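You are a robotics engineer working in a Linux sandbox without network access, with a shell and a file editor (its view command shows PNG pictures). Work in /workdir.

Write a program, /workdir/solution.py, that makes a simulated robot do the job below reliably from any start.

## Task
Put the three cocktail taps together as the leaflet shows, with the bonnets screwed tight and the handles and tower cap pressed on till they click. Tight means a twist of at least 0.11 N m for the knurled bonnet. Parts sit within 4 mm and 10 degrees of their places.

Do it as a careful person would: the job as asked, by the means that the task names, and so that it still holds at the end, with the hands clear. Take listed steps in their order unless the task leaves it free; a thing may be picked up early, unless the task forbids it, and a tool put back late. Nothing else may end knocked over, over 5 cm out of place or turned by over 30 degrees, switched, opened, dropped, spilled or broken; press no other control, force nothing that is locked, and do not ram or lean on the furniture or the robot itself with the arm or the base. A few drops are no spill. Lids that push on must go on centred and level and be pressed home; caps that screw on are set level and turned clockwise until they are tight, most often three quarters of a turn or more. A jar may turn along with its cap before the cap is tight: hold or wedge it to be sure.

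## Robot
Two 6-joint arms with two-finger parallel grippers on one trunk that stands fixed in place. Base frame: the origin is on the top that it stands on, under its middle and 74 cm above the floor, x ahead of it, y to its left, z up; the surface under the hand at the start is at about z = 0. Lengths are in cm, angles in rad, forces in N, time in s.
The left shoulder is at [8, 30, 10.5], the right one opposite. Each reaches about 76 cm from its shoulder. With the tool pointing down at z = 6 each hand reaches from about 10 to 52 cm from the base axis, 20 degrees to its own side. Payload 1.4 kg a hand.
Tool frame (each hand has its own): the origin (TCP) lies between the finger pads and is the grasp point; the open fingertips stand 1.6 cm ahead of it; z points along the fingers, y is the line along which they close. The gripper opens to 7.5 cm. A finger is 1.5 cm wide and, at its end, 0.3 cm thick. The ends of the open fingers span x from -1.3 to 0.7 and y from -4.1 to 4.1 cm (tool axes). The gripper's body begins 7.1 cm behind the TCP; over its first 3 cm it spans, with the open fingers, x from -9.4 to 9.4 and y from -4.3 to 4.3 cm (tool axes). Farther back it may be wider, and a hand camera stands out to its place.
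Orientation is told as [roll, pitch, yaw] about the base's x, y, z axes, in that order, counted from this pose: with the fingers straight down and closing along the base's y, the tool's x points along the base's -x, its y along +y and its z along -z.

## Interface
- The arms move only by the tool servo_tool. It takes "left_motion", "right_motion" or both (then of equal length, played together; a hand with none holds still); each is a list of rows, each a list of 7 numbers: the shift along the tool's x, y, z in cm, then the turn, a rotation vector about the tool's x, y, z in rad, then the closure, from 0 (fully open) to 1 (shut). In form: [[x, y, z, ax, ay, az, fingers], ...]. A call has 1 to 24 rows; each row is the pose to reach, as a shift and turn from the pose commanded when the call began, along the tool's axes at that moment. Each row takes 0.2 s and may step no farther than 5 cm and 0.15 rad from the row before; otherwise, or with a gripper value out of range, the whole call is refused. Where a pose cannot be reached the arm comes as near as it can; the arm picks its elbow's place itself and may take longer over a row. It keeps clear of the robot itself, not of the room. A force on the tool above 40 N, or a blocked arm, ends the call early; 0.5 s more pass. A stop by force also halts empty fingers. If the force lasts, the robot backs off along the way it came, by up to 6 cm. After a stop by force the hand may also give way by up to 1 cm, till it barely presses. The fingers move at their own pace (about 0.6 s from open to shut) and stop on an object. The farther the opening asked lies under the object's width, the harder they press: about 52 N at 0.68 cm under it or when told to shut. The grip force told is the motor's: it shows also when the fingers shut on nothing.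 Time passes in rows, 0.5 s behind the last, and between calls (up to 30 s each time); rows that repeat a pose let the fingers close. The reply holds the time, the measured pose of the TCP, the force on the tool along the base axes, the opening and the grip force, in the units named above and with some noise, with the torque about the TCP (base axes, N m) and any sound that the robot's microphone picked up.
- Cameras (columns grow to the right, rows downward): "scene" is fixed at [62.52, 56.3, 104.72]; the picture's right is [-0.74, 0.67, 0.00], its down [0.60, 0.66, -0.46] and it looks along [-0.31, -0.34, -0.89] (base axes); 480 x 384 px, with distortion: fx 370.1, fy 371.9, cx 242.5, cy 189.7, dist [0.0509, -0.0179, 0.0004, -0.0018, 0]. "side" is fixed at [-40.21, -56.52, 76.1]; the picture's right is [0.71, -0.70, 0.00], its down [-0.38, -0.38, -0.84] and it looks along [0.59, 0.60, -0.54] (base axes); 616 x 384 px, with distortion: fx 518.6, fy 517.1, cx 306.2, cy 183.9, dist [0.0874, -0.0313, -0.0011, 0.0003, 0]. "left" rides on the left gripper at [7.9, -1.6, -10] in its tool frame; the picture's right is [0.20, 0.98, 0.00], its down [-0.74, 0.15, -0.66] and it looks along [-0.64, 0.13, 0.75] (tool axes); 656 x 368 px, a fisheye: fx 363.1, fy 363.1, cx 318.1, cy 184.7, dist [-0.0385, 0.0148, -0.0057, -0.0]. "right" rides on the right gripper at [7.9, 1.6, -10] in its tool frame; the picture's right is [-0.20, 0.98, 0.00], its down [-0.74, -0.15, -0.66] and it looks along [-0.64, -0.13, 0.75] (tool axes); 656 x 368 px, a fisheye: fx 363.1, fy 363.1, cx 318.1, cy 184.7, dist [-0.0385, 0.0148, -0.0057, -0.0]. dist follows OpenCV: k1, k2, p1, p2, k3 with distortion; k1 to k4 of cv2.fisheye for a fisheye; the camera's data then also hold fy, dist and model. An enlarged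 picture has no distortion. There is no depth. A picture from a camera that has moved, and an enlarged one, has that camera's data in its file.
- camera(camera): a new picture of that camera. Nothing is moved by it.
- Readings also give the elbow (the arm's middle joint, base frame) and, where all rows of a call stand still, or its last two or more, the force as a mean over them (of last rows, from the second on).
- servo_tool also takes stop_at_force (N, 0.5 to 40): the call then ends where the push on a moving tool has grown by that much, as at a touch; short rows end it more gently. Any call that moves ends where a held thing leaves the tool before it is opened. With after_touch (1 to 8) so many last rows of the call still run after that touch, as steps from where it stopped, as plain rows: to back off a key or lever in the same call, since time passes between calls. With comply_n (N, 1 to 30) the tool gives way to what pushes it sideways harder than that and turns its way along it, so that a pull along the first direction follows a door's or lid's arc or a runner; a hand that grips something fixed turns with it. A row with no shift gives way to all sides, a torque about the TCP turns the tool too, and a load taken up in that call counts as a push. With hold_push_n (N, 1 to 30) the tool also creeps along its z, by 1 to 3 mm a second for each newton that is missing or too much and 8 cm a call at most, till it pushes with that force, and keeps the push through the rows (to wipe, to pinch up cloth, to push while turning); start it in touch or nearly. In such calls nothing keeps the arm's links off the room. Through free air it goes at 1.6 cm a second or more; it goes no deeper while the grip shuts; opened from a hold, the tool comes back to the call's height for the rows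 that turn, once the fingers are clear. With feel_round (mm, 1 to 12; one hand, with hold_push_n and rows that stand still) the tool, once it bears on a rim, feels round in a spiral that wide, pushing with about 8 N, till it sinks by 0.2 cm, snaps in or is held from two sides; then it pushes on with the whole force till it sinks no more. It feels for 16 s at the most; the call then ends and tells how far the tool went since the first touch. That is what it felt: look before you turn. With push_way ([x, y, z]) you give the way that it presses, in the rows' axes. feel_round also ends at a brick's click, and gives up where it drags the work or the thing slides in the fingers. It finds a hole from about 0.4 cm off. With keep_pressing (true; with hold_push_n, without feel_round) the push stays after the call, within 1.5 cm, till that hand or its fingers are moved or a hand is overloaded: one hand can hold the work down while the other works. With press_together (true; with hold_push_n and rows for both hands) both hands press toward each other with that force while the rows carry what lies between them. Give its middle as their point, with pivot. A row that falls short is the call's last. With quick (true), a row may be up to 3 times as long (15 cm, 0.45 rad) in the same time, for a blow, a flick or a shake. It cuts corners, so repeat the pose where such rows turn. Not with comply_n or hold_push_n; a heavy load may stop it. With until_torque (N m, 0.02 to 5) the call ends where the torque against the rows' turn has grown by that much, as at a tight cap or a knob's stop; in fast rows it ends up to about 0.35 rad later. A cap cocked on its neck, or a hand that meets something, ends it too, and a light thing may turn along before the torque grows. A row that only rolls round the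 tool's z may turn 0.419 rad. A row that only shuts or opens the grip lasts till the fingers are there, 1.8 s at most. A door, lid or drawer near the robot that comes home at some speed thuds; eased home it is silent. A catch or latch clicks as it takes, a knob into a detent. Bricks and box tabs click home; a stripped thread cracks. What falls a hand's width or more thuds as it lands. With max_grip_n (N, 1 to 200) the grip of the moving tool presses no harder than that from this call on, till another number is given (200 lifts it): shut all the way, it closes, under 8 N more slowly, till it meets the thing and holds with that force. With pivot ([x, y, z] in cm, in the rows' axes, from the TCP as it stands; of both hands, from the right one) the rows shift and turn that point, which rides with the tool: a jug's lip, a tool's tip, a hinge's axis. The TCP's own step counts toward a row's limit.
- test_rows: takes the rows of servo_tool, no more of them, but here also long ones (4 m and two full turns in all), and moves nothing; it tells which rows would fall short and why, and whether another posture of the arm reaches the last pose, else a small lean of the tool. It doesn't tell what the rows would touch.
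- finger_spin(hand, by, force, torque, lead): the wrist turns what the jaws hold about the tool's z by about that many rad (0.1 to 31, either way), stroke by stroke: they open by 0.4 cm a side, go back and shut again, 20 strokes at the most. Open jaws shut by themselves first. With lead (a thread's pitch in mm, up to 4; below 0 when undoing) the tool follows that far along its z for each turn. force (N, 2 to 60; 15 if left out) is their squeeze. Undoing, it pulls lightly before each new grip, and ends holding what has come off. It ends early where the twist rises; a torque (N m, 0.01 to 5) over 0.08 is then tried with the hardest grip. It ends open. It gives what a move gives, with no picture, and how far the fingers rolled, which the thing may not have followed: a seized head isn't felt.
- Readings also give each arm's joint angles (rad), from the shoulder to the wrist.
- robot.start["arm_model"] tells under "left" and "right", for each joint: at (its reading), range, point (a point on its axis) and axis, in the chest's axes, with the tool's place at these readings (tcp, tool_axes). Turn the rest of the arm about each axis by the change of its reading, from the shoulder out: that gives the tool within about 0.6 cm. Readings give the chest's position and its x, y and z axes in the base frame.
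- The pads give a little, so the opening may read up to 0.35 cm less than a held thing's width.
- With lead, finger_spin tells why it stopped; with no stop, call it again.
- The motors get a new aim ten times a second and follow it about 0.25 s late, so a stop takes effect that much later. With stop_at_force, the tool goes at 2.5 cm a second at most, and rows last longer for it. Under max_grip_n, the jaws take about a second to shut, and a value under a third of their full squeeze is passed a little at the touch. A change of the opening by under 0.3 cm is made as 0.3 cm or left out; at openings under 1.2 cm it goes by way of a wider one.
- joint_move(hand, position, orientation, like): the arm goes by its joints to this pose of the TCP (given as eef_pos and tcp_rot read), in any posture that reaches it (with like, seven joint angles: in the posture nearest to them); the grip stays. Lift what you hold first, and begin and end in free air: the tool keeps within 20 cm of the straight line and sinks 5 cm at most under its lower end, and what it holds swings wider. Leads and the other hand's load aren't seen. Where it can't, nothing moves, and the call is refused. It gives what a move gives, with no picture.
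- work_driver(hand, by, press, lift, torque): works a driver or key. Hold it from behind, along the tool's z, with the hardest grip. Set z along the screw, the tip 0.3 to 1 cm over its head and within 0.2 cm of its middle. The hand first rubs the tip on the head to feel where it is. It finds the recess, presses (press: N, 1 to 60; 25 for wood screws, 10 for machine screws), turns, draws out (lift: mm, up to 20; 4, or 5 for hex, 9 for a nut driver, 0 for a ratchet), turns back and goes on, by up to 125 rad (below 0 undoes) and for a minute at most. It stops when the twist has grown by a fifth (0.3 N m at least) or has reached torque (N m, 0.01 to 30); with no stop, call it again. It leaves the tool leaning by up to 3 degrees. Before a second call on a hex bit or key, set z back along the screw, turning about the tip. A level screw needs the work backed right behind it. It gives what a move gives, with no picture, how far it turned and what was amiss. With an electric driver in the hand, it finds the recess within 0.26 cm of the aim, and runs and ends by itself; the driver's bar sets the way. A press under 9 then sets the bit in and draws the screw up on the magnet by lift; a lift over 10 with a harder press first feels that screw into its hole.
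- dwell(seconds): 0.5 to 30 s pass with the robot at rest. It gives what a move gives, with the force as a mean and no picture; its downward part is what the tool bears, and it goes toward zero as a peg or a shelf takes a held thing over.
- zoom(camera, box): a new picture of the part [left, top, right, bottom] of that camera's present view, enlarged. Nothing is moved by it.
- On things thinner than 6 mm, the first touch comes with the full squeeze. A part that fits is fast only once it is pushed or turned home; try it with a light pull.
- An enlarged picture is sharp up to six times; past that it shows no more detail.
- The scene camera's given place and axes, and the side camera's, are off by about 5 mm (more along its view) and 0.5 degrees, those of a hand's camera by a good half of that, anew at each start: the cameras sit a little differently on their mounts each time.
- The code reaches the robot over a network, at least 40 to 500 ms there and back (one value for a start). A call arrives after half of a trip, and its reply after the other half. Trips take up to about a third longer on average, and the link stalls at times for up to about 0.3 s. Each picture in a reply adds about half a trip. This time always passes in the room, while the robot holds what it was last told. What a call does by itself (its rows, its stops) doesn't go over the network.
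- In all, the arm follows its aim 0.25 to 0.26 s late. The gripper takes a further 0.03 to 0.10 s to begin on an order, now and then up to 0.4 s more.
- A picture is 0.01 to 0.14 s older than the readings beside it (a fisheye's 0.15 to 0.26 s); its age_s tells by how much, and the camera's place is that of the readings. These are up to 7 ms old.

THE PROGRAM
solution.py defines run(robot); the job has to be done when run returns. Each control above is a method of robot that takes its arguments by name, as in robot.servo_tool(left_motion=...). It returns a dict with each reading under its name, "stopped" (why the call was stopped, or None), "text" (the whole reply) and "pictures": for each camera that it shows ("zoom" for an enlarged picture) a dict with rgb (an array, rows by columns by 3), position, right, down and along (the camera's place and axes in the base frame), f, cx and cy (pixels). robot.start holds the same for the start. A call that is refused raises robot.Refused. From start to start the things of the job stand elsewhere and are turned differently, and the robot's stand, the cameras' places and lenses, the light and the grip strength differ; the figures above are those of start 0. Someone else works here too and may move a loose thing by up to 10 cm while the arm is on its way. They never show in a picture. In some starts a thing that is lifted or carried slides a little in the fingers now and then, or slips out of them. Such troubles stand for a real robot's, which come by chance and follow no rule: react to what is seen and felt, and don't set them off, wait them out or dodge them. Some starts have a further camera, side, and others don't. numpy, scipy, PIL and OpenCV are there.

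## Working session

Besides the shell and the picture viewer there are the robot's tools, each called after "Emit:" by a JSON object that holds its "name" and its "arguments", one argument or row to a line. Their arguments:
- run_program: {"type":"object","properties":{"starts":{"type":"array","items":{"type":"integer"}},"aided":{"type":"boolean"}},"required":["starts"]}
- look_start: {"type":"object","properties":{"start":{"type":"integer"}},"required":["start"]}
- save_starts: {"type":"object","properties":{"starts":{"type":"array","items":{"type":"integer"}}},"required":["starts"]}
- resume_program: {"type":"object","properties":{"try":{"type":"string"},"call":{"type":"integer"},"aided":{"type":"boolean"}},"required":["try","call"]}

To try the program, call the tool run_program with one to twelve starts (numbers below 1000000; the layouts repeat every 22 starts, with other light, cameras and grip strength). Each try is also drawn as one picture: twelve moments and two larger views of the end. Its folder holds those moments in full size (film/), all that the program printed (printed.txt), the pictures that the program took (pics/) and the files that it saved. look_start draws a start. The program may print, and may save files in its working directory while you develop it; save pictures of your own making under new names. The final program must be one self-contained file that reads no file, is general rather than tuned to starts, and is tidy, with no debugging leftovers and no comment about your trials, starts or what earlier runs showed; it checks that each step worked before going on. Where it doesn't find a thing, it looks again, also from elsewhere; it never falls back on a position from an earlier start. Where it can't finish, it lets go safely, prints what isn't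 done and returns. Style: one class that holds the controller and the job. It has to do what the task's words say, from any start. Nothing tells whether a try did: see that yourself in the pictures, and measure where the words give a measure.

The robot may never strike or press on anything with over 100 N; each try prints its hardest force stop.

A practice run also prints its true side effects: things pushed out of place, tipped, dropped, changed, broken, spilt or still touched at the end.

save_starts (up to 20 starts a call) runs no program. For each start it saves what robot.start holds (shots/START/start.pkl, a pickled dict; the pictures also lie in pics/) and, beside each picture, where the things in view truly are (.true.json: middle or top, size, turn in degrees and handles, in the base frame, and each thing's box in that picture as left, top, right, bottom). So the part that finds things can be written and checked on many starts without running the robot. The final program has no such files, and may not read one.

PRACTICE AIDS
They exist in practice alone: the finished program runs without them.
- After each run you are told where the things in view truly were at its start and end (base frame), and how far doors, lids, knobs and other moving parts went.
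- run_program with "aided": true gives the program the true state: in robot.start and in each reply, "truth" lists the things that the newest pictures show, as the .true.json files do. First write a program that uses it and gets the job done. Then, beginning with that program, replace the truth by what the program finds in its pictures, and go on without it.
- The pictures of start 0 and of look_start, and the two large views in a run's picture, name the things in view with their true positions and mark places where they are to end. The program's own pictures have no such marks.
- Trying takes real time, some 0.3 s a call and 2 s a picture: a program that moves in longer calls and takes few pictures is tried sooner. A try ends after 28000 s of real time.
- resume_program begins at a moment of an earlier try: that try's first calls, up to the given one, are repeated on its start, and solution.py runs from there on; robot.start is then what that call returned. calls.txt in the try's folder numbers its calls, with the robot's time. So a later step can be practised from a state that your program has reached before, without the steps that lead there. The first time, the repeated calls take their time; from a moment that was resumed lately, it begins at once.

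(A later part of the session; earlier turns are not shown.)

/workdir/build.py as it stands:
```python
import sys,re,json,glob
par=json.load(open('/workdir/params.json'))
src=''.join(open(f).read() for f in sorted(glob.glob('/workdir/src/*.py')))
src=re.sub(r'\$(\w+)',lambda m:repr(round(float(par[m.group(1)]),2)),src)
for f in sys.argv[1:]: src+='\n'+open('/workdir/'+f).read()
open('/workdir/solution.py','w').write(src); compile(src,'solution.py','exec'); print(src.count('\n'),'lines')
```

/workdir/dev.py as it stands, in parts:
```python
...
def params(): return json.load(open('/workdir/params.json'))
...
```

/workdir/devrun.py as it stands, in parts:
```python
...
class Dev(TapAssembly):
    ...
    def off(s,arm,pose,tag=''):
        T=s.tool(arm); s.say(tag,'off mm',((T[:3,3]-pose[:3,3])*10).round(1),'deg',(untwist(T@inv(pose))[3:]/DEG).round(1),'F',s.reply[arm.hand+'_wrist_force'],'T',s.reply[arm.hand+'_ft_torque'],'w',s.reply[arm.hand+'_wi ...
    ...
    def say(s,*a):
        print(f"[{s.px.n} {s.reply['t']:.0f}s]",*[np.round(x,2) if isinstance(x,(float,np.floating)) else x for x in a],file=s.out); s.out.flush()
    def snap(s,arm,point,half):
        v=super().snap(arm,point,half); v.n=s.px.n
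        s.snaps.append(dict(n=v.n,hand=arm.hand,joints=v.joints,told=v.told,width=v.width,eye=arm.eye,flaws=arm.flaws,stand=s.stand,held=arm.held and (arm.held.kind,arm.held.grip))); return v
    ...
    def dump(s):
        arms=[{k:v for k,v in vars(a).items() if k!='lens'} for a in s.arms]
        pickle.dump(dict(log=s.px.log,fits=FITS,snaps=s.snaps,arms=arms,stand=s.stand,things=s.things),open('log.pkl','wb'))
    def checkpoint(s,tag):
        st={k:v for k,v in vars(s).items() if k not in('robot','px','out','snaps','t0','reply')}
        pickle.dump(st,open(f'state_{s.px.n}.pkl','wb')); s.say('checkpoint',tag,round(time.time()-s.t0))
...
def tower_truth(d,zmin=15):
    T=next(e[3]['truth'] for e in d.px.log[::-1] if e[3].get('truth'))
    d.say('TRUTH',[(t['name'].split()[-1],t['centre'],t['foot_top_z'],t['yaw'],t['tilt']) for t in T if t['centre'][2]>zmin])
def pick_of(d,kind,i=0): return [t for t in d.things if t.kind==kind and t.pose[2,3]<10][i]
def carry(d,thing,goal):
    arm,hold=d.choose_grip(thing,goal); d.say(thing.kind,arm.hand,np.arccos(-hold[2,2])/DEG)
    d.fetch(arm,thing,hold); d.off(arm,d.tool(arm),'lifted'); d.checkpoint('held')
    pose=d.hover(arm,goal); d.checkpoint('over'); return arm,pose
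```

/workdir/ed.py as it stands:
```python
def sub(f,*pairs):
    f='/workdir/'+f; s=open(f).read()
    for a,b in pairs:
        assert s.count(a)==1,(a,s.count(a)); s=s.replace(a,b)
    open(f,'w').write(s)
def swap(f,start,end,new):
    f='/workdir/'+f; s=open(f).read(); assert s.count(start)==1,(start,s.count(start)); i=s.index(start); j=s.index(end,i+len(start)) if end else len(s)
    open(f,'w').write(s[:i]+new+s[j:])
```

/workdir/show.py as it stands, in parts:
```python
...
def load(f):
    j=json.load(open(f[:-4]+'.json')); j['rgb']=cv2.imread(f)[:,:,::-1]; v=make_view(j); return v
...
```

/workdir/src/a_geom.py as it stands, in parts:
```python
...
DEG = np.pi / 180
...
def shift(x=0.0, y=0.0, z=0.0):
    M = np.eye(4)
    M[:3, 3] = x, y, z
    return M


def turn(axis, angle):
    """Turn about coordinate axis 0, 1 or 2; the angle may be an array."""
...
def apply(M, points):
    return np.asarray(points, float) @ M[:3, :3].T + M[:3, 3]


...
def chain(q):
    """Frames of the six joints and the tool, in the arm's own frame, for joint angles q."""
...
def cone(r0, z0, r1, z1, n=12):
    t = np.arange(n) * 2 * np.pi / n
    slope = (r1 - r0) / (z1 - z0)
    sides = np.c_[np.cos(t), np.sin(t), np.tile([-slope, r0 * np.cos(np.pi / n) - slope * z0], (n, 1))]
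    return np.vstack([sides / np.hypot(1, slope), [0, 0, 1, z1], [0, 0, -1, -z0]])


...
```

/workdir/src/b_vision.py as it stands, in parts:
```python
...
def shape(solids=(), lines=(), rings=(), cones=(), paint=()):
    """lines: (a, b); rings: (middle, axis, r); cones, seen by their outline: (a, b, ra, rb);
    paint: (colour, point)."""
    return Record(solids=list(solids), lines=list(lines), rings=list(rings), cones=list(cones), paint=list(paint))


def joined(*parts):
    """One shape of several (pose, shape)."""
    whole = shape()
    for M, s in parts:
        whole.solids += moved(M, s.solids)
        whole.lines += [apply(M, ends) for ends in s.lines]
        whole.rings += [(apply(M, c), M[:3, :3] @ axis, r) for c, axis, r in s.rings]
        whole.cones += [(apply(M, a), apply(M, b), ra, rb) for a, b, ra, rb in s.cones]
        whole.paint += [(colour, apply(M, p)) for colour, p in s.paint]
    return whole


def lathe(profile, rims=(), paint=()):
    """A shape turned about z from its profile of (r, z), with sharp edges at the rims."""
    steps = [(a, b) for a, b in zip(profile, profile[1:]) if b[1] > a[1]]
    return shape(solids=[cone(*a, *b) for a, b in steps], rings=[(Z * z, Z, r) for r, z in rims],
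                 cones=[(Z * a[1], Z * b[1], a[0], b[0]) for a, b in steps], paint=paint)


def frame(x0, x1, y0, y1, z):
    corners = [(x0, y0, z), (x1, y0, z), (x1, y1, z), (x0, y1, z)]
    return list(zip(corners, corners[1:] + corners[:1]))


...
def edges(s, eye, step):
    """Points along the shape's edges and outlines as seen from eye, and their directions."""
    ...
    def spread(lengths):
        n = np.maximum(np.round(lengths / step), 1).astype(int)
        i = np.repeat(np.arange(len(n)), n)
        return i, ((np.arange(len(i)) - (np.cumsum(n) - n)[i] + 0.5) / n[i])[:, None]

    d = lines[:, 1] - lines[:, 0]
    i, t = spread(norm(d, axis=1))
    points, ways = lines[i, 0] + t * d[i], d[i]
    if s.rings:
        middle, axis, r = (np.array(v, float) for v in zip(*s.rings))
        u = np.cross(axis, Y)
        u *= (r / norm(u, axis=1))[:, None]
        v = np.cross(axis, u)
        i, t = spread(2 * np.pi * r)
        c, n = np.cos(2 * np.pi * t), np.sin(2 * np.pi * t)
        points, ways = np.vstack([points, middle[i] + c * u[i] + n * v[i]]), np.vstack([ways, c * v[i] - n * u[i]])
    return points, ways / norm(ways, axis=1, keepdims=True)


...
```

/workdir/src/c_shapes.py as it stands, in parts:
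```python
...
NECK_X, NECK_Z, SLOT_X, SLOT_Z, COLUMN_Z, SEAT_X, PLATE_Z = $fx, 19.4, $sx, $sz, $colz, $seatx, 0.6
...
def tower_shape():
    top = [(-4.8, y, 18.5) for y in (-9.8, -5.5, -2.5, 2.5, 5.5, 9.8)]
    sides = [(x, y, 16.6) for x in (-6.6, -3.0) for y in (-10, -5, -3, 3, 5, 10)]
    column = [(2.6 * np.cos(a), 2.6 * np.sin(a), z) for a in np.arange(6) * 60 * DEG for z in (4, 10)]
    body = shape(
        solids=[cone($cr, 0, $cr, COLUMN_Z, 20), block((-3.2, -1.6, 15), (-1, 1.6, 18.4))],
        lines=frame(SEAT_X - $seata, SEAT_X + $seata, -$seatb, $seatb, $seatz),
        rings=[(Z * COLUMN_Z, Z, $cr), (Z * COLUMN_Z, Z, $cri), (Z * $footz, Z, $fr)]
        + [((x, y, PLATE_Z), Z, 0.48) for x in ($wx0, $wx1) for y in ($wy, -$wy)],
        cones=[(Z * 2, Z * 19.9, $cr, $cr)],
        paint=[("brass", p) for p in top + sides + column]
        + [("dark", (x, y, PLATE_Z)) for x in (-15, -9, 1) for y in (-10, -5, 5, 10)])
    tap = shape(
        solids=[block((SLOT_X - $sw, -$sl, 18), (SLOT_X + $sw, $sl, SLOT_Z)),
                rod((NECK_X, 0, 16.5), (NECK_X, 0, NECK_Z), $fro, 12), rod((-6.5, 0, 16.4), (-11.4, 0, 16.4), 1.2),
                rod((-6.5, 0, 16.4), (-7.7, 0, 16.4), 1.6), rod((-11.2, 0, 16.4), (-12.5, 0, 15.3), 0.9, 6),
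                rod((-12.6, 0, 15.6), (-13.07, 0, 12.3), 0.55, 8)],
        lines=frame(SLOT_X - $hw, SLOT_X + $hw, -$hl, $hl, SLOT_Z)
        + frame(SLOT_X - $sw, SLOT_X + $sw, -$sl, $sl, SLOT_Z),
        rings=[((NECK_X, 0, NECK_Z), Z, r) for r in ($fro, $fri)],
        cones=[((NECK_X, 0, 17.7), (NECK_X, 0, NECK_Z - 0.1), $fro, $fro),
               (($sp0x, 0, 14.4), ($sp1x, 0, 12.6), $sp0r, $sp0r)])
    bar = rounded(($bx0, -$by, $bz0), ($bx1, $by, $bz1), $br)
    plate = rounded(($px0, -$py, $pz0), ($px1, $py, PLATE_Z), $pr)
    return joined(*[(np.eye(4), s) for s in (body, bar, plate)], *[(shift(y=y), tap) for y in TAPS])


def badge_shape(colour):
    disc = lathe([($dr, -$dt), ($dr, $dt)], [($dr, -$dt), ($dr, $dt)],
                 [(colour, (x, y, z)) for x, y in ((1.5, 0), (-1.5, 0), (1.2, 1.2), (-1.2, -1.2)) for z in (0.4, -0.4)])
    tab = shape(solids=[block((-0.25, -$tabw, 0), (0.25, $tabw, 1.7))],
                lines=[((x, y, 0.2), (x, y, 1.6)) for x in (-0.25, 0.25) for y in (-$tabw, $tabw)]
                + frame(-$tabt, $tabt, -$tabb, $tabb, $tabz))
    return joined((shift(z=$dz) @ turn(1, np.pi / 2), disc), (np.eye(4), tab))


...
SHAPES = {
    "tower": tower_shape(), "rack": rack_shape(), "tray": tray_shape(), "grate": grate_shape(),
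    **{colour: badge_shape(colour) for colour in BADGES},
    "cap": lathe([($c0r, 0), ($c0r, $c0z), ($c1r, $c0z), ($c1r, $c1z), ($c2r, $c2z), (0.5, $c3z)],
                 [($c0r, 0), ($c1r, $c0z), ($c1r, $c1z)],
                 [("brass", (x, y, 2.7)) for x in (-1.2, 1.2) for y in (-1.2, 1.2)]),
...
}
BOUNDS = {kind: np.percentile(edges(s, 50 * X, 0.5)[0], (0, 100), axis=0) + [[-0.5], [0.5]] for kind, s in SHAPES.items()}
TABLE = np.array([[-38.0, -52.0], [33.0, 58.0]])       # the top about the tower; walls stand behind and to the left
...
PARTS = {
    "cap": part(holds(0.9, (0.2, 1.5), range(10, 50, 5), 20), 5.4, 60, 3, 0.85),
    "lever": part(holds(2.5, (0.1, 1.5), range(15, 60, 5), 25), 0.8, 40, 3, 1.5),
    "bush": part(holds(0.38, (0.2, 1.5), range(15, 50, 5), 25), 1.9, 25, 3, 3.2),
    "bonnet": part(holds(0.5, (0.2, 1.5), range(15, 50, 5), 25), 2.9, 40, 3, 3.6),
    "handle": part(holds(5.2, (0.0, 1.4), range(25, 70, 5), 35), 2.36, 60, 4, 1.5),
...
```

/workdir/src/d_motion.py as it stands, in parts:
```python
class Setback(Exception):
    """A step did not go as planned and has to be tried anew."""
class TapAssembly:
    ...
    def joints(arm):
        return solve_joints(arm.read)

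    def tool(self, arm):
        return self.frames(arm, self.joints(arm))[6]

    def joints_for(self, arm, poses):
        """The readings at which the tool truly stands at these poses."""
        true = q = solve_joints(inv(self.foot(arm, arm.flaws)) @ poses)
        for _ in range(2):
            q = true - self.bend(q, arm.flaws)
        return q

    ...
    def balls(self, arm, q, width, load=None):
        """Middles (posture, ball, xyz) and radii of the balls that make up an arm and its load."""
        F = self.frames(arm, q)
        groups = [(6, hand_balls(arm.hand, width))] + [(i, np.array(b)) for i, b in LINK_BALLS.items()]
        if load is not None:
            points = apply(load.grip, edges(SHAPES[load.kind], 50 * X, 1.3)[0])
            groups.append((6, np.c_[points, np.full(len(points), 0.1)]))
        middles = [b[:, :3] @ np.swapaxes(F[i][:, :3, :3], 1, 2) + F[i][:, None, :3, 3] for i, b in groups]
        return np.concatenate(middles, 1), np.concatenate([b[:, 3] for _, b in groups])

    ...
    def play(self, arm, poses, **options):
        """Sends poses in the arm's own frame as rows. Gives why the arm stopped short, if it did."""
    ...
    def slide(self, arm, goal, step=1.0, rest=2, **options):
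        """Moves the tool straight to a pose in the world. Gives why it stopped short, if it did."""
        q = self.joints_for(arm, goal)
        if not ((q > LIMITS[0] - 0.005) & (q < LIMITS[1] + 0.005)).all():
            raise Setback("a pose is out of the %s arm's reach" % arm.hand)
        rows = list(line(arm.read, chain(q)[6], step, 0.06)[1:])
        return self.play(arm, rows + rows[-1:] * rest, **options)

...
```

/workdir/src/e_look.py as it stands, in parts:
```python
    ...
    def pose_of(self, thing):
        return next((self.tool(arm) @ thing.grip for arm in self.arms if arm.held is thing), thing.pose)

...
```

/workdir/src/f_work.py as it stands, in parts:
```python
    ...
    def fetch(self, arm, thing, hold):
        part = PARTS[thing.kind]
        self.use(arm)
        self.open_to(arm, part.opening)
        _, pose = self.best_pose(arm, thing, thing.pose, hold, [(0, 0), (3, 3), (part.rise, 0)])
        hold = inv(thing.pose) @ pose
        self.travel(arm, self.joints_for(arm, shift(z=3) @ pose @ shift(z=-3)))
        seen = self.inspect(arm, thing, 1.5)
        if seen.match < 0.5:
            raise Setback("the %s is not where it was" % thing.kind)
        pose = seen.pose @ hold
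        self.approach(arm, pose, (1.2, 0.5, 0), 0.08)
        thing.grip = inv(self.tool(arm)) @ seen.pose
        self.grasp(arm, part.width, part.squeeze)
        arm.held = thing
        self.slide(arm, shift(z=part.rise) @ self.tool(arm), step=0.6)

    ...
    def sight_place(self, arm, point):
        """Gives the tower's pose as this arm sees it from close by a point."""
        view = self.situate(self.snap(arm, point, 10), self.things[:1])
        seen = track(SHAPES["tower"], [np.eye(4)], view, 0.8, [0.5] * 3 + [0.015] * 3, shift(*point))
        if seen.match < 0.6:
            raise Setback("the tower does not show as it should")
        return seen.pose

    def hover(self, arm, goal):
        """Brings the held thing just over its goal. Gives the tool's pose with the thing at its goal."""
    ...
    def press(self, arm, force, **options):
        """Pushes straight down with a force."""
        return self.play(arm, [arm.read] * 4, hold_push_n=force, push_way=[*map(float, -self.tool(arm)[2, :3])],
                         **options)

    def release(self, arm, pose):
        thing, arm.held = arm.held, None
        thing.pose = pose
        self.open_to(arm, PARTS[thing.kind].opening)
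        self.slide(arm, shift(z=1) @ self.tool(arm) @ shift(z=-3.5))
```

View /workdir/view/a.png

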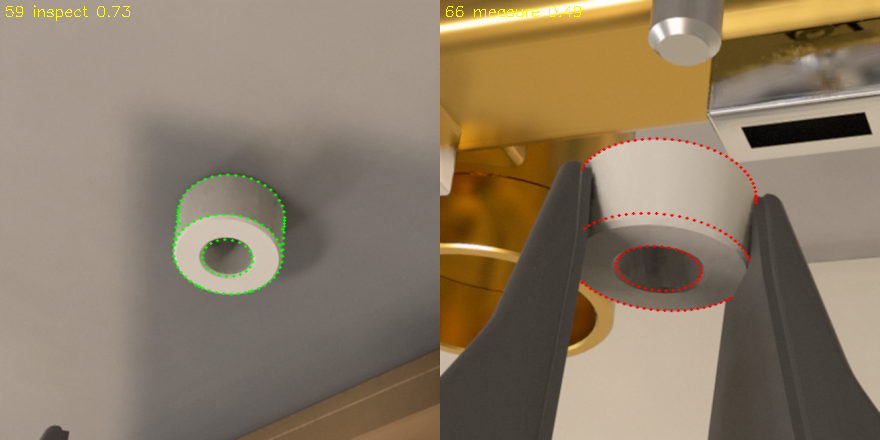

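```bash
cd /workdir; python3 show.py c2 w900 x
```

```text
(no output)
```

View /workdir/view/a.png

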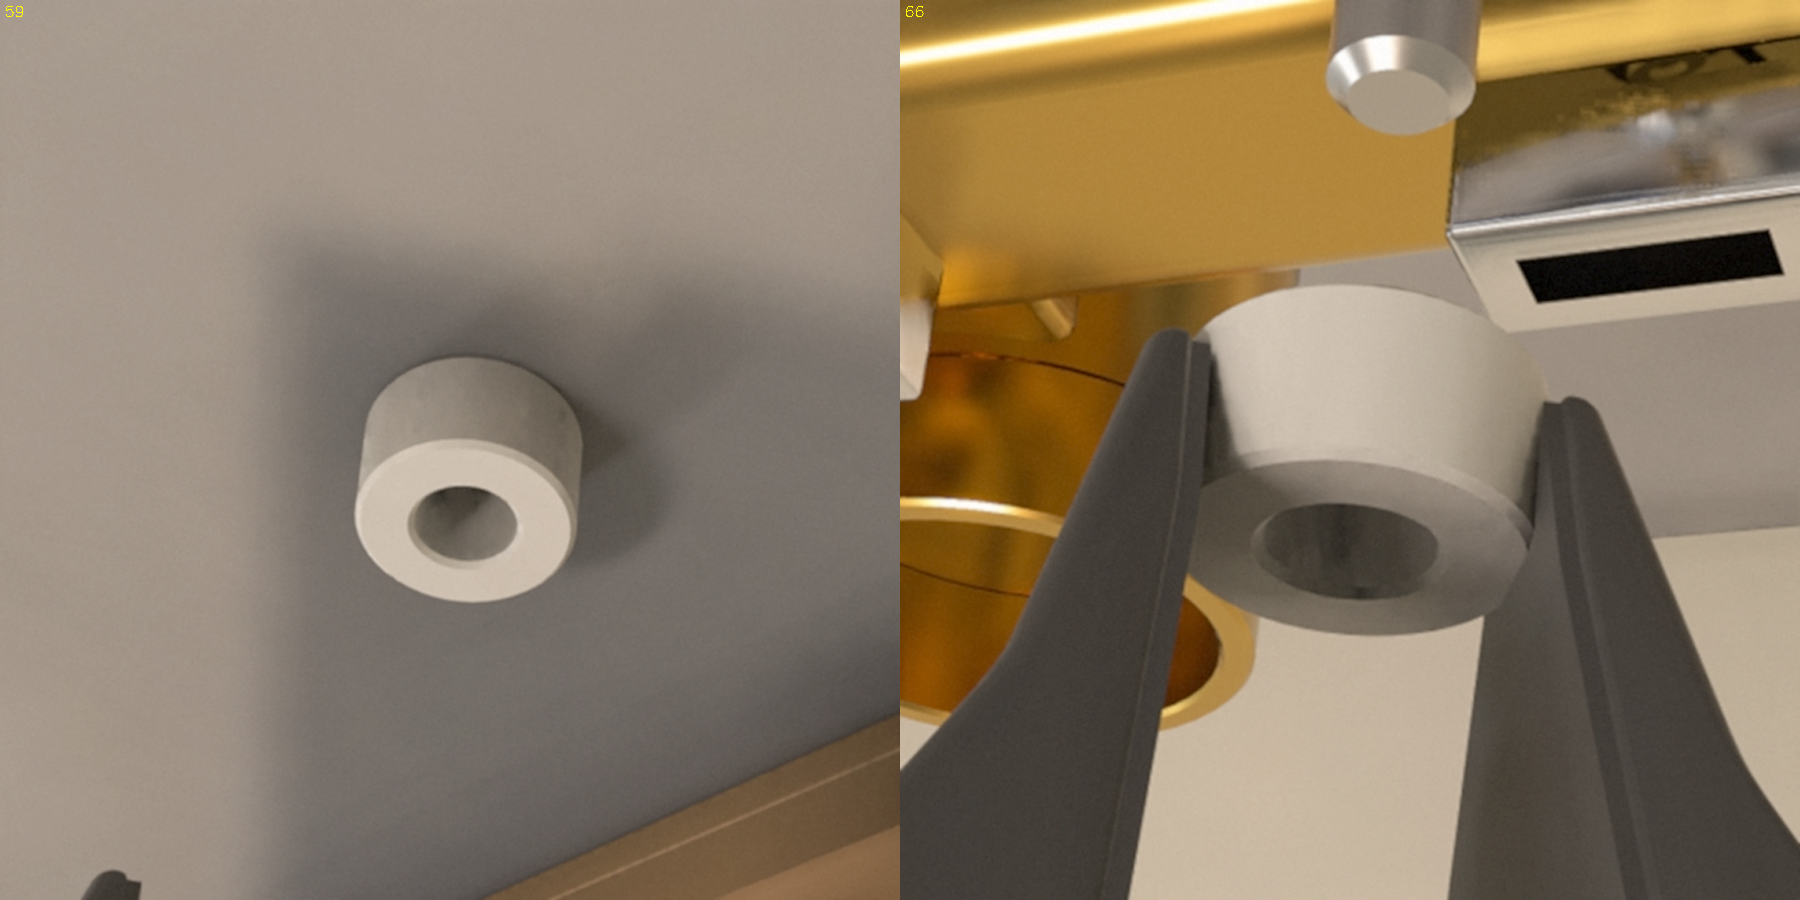

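```bash
cd /workdir; python3 - <<'E'
from ed import *
sub('src/b_vision.py',('''    """lines: (a, b); rings: (middle, axis, r); cones, seen by their outline: (a, b, ra, rb);
    paint: (colour, point)."""''','''    """lines: (a, b); rings: (middle, axis, r, the normals (outward, along) of the two faces that meet there);
    cones, seen by their outline: (a, b, ra, rb); paint: (colour, point)."""'''),
("[(apply(M, c), M[:3, :3] @ axis, r) for c, axis, r in s.rings]","[(apply(M, c), M[:3, :3] @ axis, *rest) for c, axis, *rest in s.rings]"),
('''        middle, axis, r = (np.array(v, float) for v in zip(*s.rings))
        u = np.cross(axis, Y)
        u *= (r / norm(u, axis=1))[:, None]
        v = np.cross(axis, u)
        i, t = spread(2 * np.pi * r)
        c, n = np.cos(2 * np.pi * t), np.sin(2 * np.pi * t)
        points, ways = np.vstack([points, middle[i] + c * u[i] + n * v[i]]), np.vstack([ways, c * v[i] - n * u[i]])
    return points, ways / norm(ways, axis=1, keepdims=True)
''','''        middle, axis, r, faces = (np.array(v, float) for v in zip(*s.rings))
        u = np.cross(axis, Y)
        u /= norm(u, axis=1, keepdims=True)
        i, t = spread(2 * np.pi * r)
        out = np.cos(2 * np.pi * t) * u[i] + np.sin(2 * np.pi * t) * np.cross(axis, u)[i]
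        rim = middle[i] + r[i, None] * out
        facing = (faces[i] @ np.stack([out, axis[i]], 1) @ (eye - rim)[..., None]).max((1, 2)) > 0
        points, ways = np.vstack([points, rim[facing]]), np.vstack([ways, np.cross(axis[i], out)[facing]])
    return points, ways / norm(ways, axis=1, keepdims=True)
'''))
swap('src/b_vision.py','def lathe(','def frame(','''def lathe(profile, paint=()):
    """A shape turned about z. Its profile of (r, z) runs up the outside and in over the top."""
    profile = np.array(profile, float)
    normals = np.diff(profile, axis=0)[:, ::-1] * [1, -1]
    normals /= norm(normals, axis=1, keepdims=True)
    rising = [(a, b) for a, b in zip(profile, profile[1:]) if b[1] > a[1]]
    return shape(solids=[cone(*a, *b) for a, b in rising],
                 rings=[(Z * z, Z, r, (m, n)) for (r, z), m, n in zip(profile[1:], normals, normals[1:]) if m @ n < 0.87],
                 cones=[(Z * a[1], Z * b[1], a[0], b[0]) for a, b in rising], paint=paint)


def ring(middle, r):
    return middle, Z, r, ((0, 1), (0, 1))


''')
sub('src/c_shapes.py',('''[(Z * COLUMN_Z, Z, $cr), (Z * COLUMN_Z, Z, $cri), (Z * $footz, Z, $fr)]
        + [((x, y, PLATE_Z), Z, 0.48) for''','''[ring(Z * COLUMN_Z, $cr), ring(Z * COLUMN_Z, $cri), ring(Z * $footz, $fr)]
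        + [ring((x, y, PLATE_Z), 0.48) for'''),("[((NECK_X, 0, NECK_Z), Z, r) for r in","[ring((NECK_X, 0, NECK_Z), r) for r in"),
("lathe([($dr, -$dt), ($dr, $dt)], [($dr, -$dt), ($dr, $dt)],","lathe([(0, -$dt), ($dr, -$dt), ($dr, $dt), (0, $dt)],"),
('''BOUNDS = {kind: np.percentile(edges(s, 50 * X, 0.5)[0], (0, 100), axis=0) + [[-0.5], [0.5]] for kind, s in SHAPES.items()}''',
'''HULLS = {kind: np.vstack([edges(s, eye, 1.5)[0] for eye in ((50, 0, 40), (-50, 0, -40))]) for kind, s in SHAPES.items()}
BOUNDS = {kind: np.percentile(points, (0, 100), axis=0) + [[-0.5], [0.5]] for kind, points in HULLS.items()}'''))
sub('src/d_motion.py',("edges(SHAPES[load.kind], 50 * X, 1.3)[0]","HULLS[load.kind]"))
swap('src/c_shapes.py','    "cap": lathe(','}\nHULLS','''    "cap": lathe([(0, 0), ($c0r, 0), ($c0r, $c0z), ($c1r, $c0z), ($c1r, $c1z), ($c2r, $c2z), (0.5, $c3z), (0, $c3z)],
                 [("brass", (x, y, 2.7)) for x in (-1.2, 1.2) for y in (-1.2, 1.2)]),
    "lever": lathe([(0, 0), ($l0r, 0), ($l1r, $l1z), ($l1r, $l2z), ($l2r, $l3z), ($l2r, $l4z), ($l3r, 4.6), (0, 4.6)]),
    "bush": lathe([(0, 0), ($ur2, 0), ($ur, $uz0), ($ur, $uz), ($ur2, $uH), ($uh, $uH), ($uh - 0.05, 0.95)],
                  [("white", (x, y, 1.0)) for x in (-0.5, 0.5) for y in (-0.5, 0.5)]),
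    "bonnet": lathe([(0, 0), ($nr, 0), ($nr, $nz), ($nr2, 2.2), ($nh, 2.2), ($nh, 2.0)]),
    "handle": lathe([(0, 0), ($h0r, 0), ($h0r, $h0z), ($h1r, $h0z), ($h2r, $h2z), ($h3r, $h3z), ($h4r, $h4z), ($h5r, 8.2),
                     (0, 8.2)]),
''')
sub('src/f_work.py',('''        if seen.match < 0.5:
            raise Setback("the %s does not show in the hand"''','''        if seen.match < 0.3:
            raise Setback("the %s does not show in the hand"'''))
from dev import setp
E
python3 - <<'E'
import json
p=json.load(open('/workdir/params.json')); p.update(uH=1.0,ur2=.89,uz=.94,uh=.5); json.dump(p,open('/workdir/params.json','w'))
E
cat > x2.py <<'E'
STATE=(13,64)
def experiment(d):
    goal=shift(NECK_X,7.8,NECK_Z); PARTS['bush'].depth=3.0
    arm=d.arms[0]; pose=d.hover(arm,goal)
    d.snap(arm,goal[:3,3]+2*Z,3)
    d.slide(arm,shift(z=-.3)@pose,step=.25,stop_at_force=8); d.off(arm,pose,'down')
    d.snap(arm,goal[:3,3]+2*Z,3)
    if d.tool(arm)[2,3]-pose[2,3]>.4: d.press(arm,10,feel_round=3); d.off(arm,pose,'felt')
    d.release(arm,goal); d.snap(arm,goal[:3,3]+1*Z,2); d.sight_place(arm,goal[:3,3]); tower_truth(d)
    goal=shift(NECK_X,7.8,18.6); PARTS['bonnet'].depth=3.8
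    arm,pose=carry(d,pick_of(d,'bonnet'),goal)
    d.snap(arm,goal[:3,3]+3*Z,3)
    d.slide(arm,shift(z=-.3)@pose,step=.25,stop_at_force=8); d.off(arm,pose,'down')
    d.snap(arm,goal[:3,3]+2*Z,3); tower_truth(d)
    d.checkpoint('bonnet on')
E
python3 build.py devrun.py x2.py
```

```text
1135 linesTraceback (most recent call last):
  File "<stdin>", line 60, in <module>
  File "/workdir/dev.py", line 10, in <module>
    exec(subst(source('c_shapes.py'),params()))
         ~~~~~^^^^^^^^^^^^^^^^^^^^^^^^^^^^^^^^
  File "/workdir/dev.py", line 5, in subst
    def subst(src,par,nd=3): return re.sub(r'\$(\w+)',lambda m:repr(round(float(par[m.group(1)]),nd)),src)
                                    ~~~~~~^^^^^^^^^^^^^^^^^^^^^^^^^^^^^^^^^^^^^^^^^^^^^^^^^^^^^^^^^^^^^^^^
    return _compile(pattern, flags).sub(repl, string, count)
           ~~~~~~~~~~~~~~~~~~~~~~~~~~~~^^^^^^^^^^^^^^^^^^^^^
  File "/workdir/dev.py", line 5, in <lambda>
    def subst(src,par,nd=3): return re.sub(r'\$(\w+)',lambda m:repr(round(float(par[m.group(1)]),nd)),src)
                                                                                ~~~^^^^^^^^^^^^
KeyError: 'uH'
```

Emit:
{"name": "resume_program", "arguments": {
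  "try": "013_start6",
  "call": 64,
  "aided": true
}}

```text
start 6: the program ran to its end; ended at 191 s after 33 calls; force stops 0; side effects: taps bonnet1 is still touched; picture: runs/014_start6/film.png
truly, at the start (base frame, cm): drip tray middle [22.4, 43.2, 1.1], turned -107.0 degrees; drip grate middle [37.2, 42.0, 1.6], turned -97.0 degrees; negroni badge middle [40.6, -21.6, 4.7], turned -99.0 degrees; valve lever middle [36.5, -13.9, 2.8], turned -99.0 degrees; nylon bush middle [29.1, -11.8, 0.5], turned -92.0 degrees; spritz badge middle [39.5, -28.5, 4.7], turned -99.0 degrees; valve lever middle [35.4, -20.8, 2.8], turned -99.0 degrees; nylon bush middle [12.0, -11.4, 0.5], turned -74.0 degrees; mojito badge middle [41.7, -14.7, 4.7], turned -99.0 degrees; valve lever middle [34.4, -27.7, 2.8], turned -99.0 degrees; nylon bush middle [24.8, -26.9, 0.5], turned -80.0 degrees; tower cap middle [48.1, 35.6, 1.5], turned -78.0 degrees; knurled bonnet middle [15.3, -6.5, 1.1], turned -101.0 degrees; tap handle middle [46.8, -15.5, 5.5], turned -99.0 degrees; knurled bonnet middle [17.1, -24.2, 1.1], turned -96.0 degrees; tap handle middle [45.7, -22.4, 5.5], turned -99.0 degrees
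truly, at the end (base frame, cm): drip tray middle [22.4, 43.2, 1.1], turned -107.0 degrees; drip grate middle [37.2, 42.0, 1.6], turned -97.0 degrees; negroni badge middle [40.6, -21.6, 4.7], turned -99.0 degrees; valve lever middle [29.4, 18.3, 20.1], turned -69.0 degrees; nylon bush middle [29.4, 18.2, 19.9], turned -58.0 degrees; spritz badge middle [39.5, -28.5, 4.7], turned -99.0 degrees; valve lever middle [35.5, -20.8, 2.8], turned -99.0 degrees; nylon bush middle [12.0, -11.4, 0.5], turned -74.0 degrees; mojito badge middle [41.7, -14.7, 4.7], turned -99.0 degrees; valve lever middle [34.4, -27.7, 2.8], turned -99.0 degrees; nylon bush middle [24.8, -26.9, 0.5], turned -80.0 degrees; tower cap middle [48.1, 35.6, 1.5], turned -78.0 degrees; knurled bonnet middle [29.3, 18.3, 21.5], turned -49.0 degrees; tap handle middle [46.8, -15.5, 5.5], turned -99.0 degrees; knurled bonnet middle [17.1, -24.2, 1.1], turned -96.0 degrees; tap handle middle [45.7, -22.4, 5.5], turned -99.0 degrees
calls 97 real 54
```

```bash
cd /workdir; cat $(ls -d runs/* | tail -1)/log.txt | cut -c1-330; python3 show.py c4 w480
```

```text
[67 147s] measure_grip match 0.62 428 moved mm [0.1 0.2 1.2] deg [-0.1  0.1 -0. ]
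[69 149s] sight_place match 0.8 504 moved mm [ 0.9  0.3 -0.5] deg [ 0.1 -0.   0.1]
[71 152s] approach off mm [ 0.1  0.2 31.9] deg [-0.1 -0.2  0.1] F [0.9, -1.3, 1.3] T [0.01, 0.01, -0.02] w 1.72 23.3
[73 156s]    > {'stop_at_force': 8} ["stopped in row 15 (left hand): the force on the tool changed by as much as was asked; the commanded pose now lies on the row's line, as far along as the tool got"]
[73 156s] down off mm [-0.7 -0.2  0.9] deg [-0.2 -0.2 -0. ] F [-3.0, 1.5, -1.1] T [0.03, 0.0, -0.02] w 1.72 23.0
[78 159s] sight_place match 0.79 562 moved mm [ 1.4  1.1 -0.6] deg [0.1 0.  0.3]
[78 159s] TRUTH [('lever', [29.3, 18.3, 20.1], [17.8, 22.4], -69.0, 0), ('bush', [29.4, 18.2, 19.9], [19.4, 20.4], -58.0, 0)]
[78 159s] bonnet left 25.0
[81 166s] inspect match 0.62 304 moved mm [ 1.  -0.7 -0.2] deg [-0.   0.1 -0. ]
[86 173s] approach off mm [-0.2  0.1 -0.6] deg [-0.  -0.2 -0.1] F [1.0, 0.4, 2.6] T [0.04, 0.05, -0.02] w 5.12 0.1
[88 178s] lifted off mm [0. 0. 0.] deg [-0.  0.  0.] F [0.1, 0.3, -2.0] T [-0.01, 0.01, -0.01] w 2.75 37.8
[88 178s] checkpoint held 37
[90 183s] measure_grip match 0.53 384 moved mm [0.7 0.1 0.6] deg [-0.1 -0.8  0.1]
[92 185s] sight_place match 0.8 483 moved mm [ 1.2  0.9 -0.6] deg [ 0.2 -0.1  0.3]
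[94 188s] approach off mm [ 0.4 -0.4 40.2] deg [0.  0.2 0.1] F [0.6, -0.4, 0.6] T [0.01, 0.07, -0.02] w 2.75 37.9
[94 188s] checkpoint over 49
[96 191s]    > {'stop_at_force': 8} ["stopped in row 12 (left hand): the force on the tool changed by as much as was asked; the commanded pose now lies on the row's line, as far along as the tool got"]
[96 191s] down off mm [ 1.6 -0.3 17.4] deg [-0.3 -0.3  0.2] F [-1.6, -0.4, -1.1] T [0.07, 0.03, 0.04] w 2.75 37.8
[97 191s] TRUTH [('lever', [29.4, 18.3, 20.1], [17.8, 22.4], -69.0, 1), ('bush', [29.4, 18.2, 19.9], [19.4, 20.5], -58.0, 2), ('bonnet', [29.3, 18.3, 21.5], [20.4, 22.6], -49.0, 0)]
[97 191s] checkpoint bonnet on 54
```

View /workdir/view/a.png

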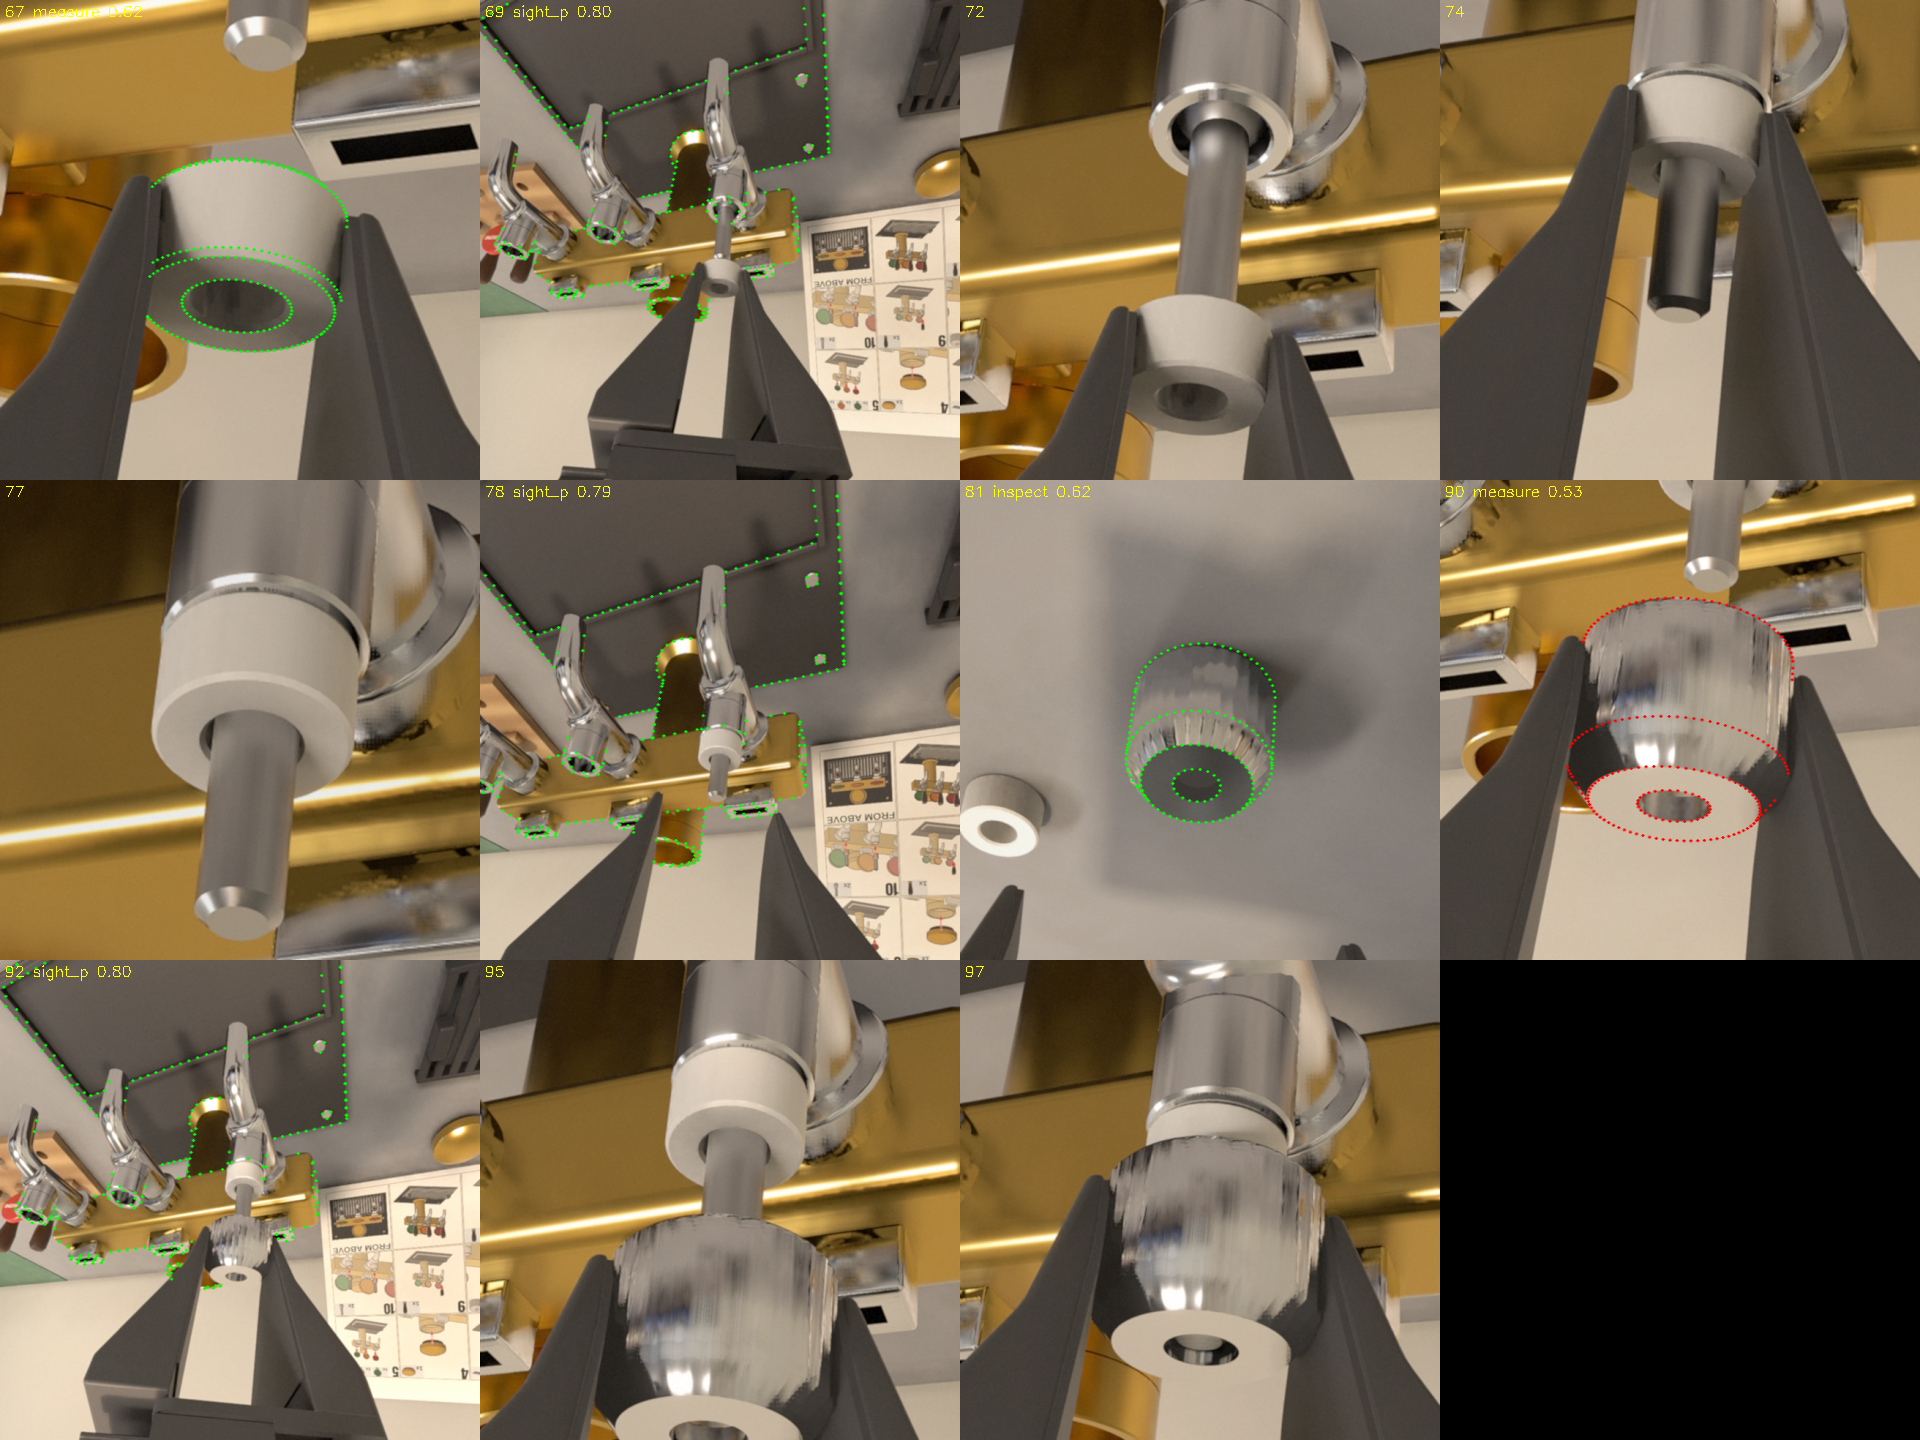

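```bash
cd /workdir; cat > x2.py <<'E'
STATE=(14,97)
def experiment(d):
    goal=shift(NECK_X,7.8,18.6); arm=d.arms[0]; pose=shift(z=-1.74)@d.tool(arm)
    d.press(arm,10,feel_round=3); d.off(arm,pose,'felt'); d.snap(arm,goal[:3,3]+2*Z,3); tower_truth(d)
    d.slide(arm,d.tool(arm)); d.off(arm,pose,'rest')
    d.checkpoint('on thread')
    for k in range(6):
        c=d.pose_of(arm.held); c=shift(*c[:3,3])
        T=d.tool(arm); rows=[chain(d.joints_for(arm,c@turn(2,-a*DEG)@inv(c)@T))[6] for a in (3,6,9,12,15,15,15)]
        st=d.play(arm,rows,hold_push_n=4,push_way=[*map(float,-T[2,:3])]); d.say(d.joints(arm)); d.off(arm,pose,'turn'); d.snap(arm,goal[:3,3]+2*Z,3); tower_truth(d)
E
python3 build.py devrun.py x2.py
```

```text
1130 lines
```

Emit:
{"name": "resume_program", "arguments": {
  "try": "014_start6",
  "call": 97,
  "aided": true
}}

```text
start 6: the program ran to its end; ended at 222 s after 16 calls; force stops 0; side effects: taps bonnet1 is still touched; picture: runs/015_start6/film.png
truly, at the start (base frame, cm): drip tray middle [22.4, 43.2, 1.1], turned -107.0 degrees; drip grate middle [37.2, 42.0, 1.6], turned -97.0 degrees; negroni badge middle [40.6, -21.6, 4.7], turned -99.0 degrees; valve lever middle [36.5, -13.9, 2.8], turned -99.0 degrees; nylon bush middle [29.1, -11.8, 0.5], turned -92.0 degrees; spritz badge middle [39.5, -28.5, 4.7], turned -99.0 degrees; valve lever middle [35.4, -20.8, 2.8], turned -99.0 degrees; nylon bush middle [12.0, -11.4, 0.5], turned -74.0 degrees; mojito badge middle [41.7, -14.7, 4.7], turned -99.0 degrees; valve lever middle [34.4, -27.7, 2.8], turned -99.0 degrees; nylon bush middle [24.8, -26.9, 0.5], turned -80.0 degrees; tower cap middle [48.1, 35.6, 1.5], turned -78.0 degrees; knurled bonnet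 middle [15.3, -6.5, 1.1], turned -101.0 degrees; tap handle middle [46.8, -15.5, 5.5], turned -99.0 degrees; knurled bonnet middle [17.1, -24.2, 1.1], turned -96.0 degrees; tap handle middle [45.7, -22.4, 5.5], turned -99.0 degrees
truly, at the end (base frame, cm): drip tray middle [22.4, 43.2, 1.1], turned -107.0 degrees; drip grate middle [37.2, 42.0, 1.6], turned -97.0 degrees; negroni badge middle [40.6, -21.6, 4.7], turned -99.0 degrees; valve lever middle [29.3, 18.3, 20.1], turned -69.0 degrees; nylon bush middle [29.3, 18.3, 19.9], turned -57.0 degrees; spritz badge middle [39.5, -28.5, 4.7], turned -99.0 degrees; valve lever middle [35.5, -20.8, 2.8], turned -99.0 degrees; nylon bush middle [12.0, -11.4, 0.5], turned -74.0 degrees; mojito badge middle [41.7, -14.7, 4.7], turned -99.0 degrees; valve lever middle [34.4, -27.7, 2.8], turned -99.0 degrees; nylon bush middle [24.8, -26.9, 0.5], turned -80.0 degrees; tower cap middle [48.1, 35.6, 1.5], turned -78.0 degrees; knurled bonnet middle [29.3, 18.3, 20.1], turned -110.0 degrees; tap handle middle [46.8, -15.5, 5.5], turned -99.0 degrees; knurled bonnet middle [17.1, -24.2, 1.1], turned -96.0 degrees; tap handle middle [45.7, -22.4, 5.5], turned -99.0 degrees
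calls 113 real 45
```

```bash
cd /workdir; cat $(ls -d runs/* | tail -1)/log.txt | cut -c1-330; python3 show.py c4 w400
```

```text
[99 210s]    > {'hold_push_n': 10, 'push_way': [0.41735707556150115, -0.001850085799737174, 0.9087406938512687], 'feel_round': 3} ['the left tool went since the first touch: [0.07, -0.1, -0.53]']
[99 210s] felt off mm [ 0.1 -0.5  1.5] deg [ 0.  -1.2 -0.7] F [-2.5, -1.0, 4.2] T [0.1, -0.21, 0.08] w 2.75 37.1
[100 210s] TRUTH [('lever', [29.3, 18.3, 20.1], [17.8, 22.4], -69.0, 0), ('bush', [29.3, 18.3, 19.9], [19.4, 20.4], -57.0, 0), ('bonnet', [29.3, 18.3, 20.2], [19.1, 21.3], -47.0, 0)]
[101 211s] rest off mm [ 0.1 -0.5  1.5] deg [ 0.  -1.2 -0.7] F [-2.3, -1.1, 3.6] T [0.04, -0.09, 0.08] w 2.74 36.7
[101 211s] checkpoint on thread 26
[102 213s] [-0.42 -0.25  1.49  1.46  0.15  0.31]
[102 213s] turn off mm [0.4 0.1 1.2] deg [ -0.4  -0.9 -14.5] F [-0.6, -1.2, 9.5] T [0.21, 0.06, 0.04] w 2.74 36.7
[103 213s] TRUTH [('lever', [29.3, 18.3, 20.1], [17.8, 22.4], -69.0, 0), ('bush', [29.3, 18.3, 19.9], [19.4, 20.4], -57.0, 0), ('bonnet', [29.3, 18.3, 20.1], [19.0, 21.2], -61.0, 0)]
[104 215s] [-0.38 -0.21  1.46  1.52  0.28  0.61]
[104 215s] turn off mm [1.1 0.4 1.1] deg [ -0.9  -0.7 -29.9] F [-2.7, -0.8, 4.2] T [0.03, -0.23, 0.05] w 2.74 37.0
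[105 215s] TRUTH [('lever', [29.3, 18.3, 20.1], [17.8, 22.4], -69.0, 0), ('bush', [29.3, 18.3, 19.9], [19.4, 20.4], -57.0, 0), ('bonnet', [29.3, 18.3, 20.1], [19.0, 21.2], -76.0, 0)]
[106 218s] [-0.35 -0.16  1.41  1.61  0.38  0.9 ]
[106 218s] turn off mm [2.1 0.8 1.3] deg [ -1.3  -0.6 -44.9] F [-4.0, -1.8, 5.2] T [-0.04, -0.39, 0.03] w 2.74 37.3
[107 218s] TRUTH [('lever', [29.3, 18.3, 20.1], [17.8, 22.4], -69.0, 0), ('bush', [29.3, 18.3, 19.9], [19.4, 20.4], -57.0, 0), ('bonnet', [29.3, 18.3, 20.1], [19.0, 21.2], -91.0, 0)]
[108 220s] [-0.33 -0.1   1.35  1.72  0.43  1.19]
[108 220s] turn off mm [2.5 0.3 1.2] deg [ -1.4  -0.4 -59.6] F [-1.8, 0.1, 5.7] T [-0.11, -0.06, 0.05] w 2.74 37.0
[109 220s] TRUTH [('lever', [29.3, 18.3, 20.1], [17.8, 22.4], -69.0, 0), ('bush', [29.3, 18.3, 19.9], [19.4, 20.4], -57.0, 0), ('bonnet', [29.3, 18.3, 20.1], [19.0, 21.2], -106.0, 0)]
[110 221s]    > {'hold_push_n': 4, 'push_way': [0.44070166732305094, 0.0016212987578953489, 0.8976521663812886]} ['left hand out of reach, approached as far as the arm can: row 2 (row 2: joint 4 at its end (1 is at the shoulder); short by 0.0 cm and 0.017 rad)']
[110 221s] [-0.32 -0.08  1.33  1.75  0.45  1.28]
[110 221s] turn off mm [2.9 0.5 0.9] deg [ -1.5  -0.6 -63.9] F [-1.4, -0.8, 10.7] T [0.03, 0.11, 0.07] w 2.74 36.6
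[111 221s] TRUTH [('lever', [29.3, 18.3, 20.1], [17.8, 22.4], -69.0, 0), ('bush', [29.3, 18.3, 19.9], [19.4, 20.4], -57.0, 0), ('bonnet', [29.3, 18.3, 20.1], [19.0, 21.2], -110.0, 0)]
[112 222s]    > {'hold_push_n': 4, 'push_way': [0.44281118779761447, -0.0006896635565056549, 0.8966146197366206]} ['left hand out of reach, approached as far as the arm can: row 1 (row 1: joint 4 at its end (1 is at the shoulder); short by 0.0 cm and 0.035 rad)']
[112 222s] [-0.33 -0.08  1.33  1.75  0.45  1.27]
[112 222s] turn off mm [ 2.7 -0.3  0.7] deg [ -1.4  -0.6 -64.1] F [-0.4, -0.6, 14.0] T [0.01, 0.24, 0.05] w 2.74 37.0
[113 222s] TRUTH [('lever', [29.3, 18.3, 20.1], [17.8, 22.4], -69.0, 0), ('bush', [29.3, 18.3, 19.9], [19.4, 20.4], -57.0, 0), ('bonnet', [29.3, 18.3, 20.1], [19.0, 21.2], -110.0, 0)]
```

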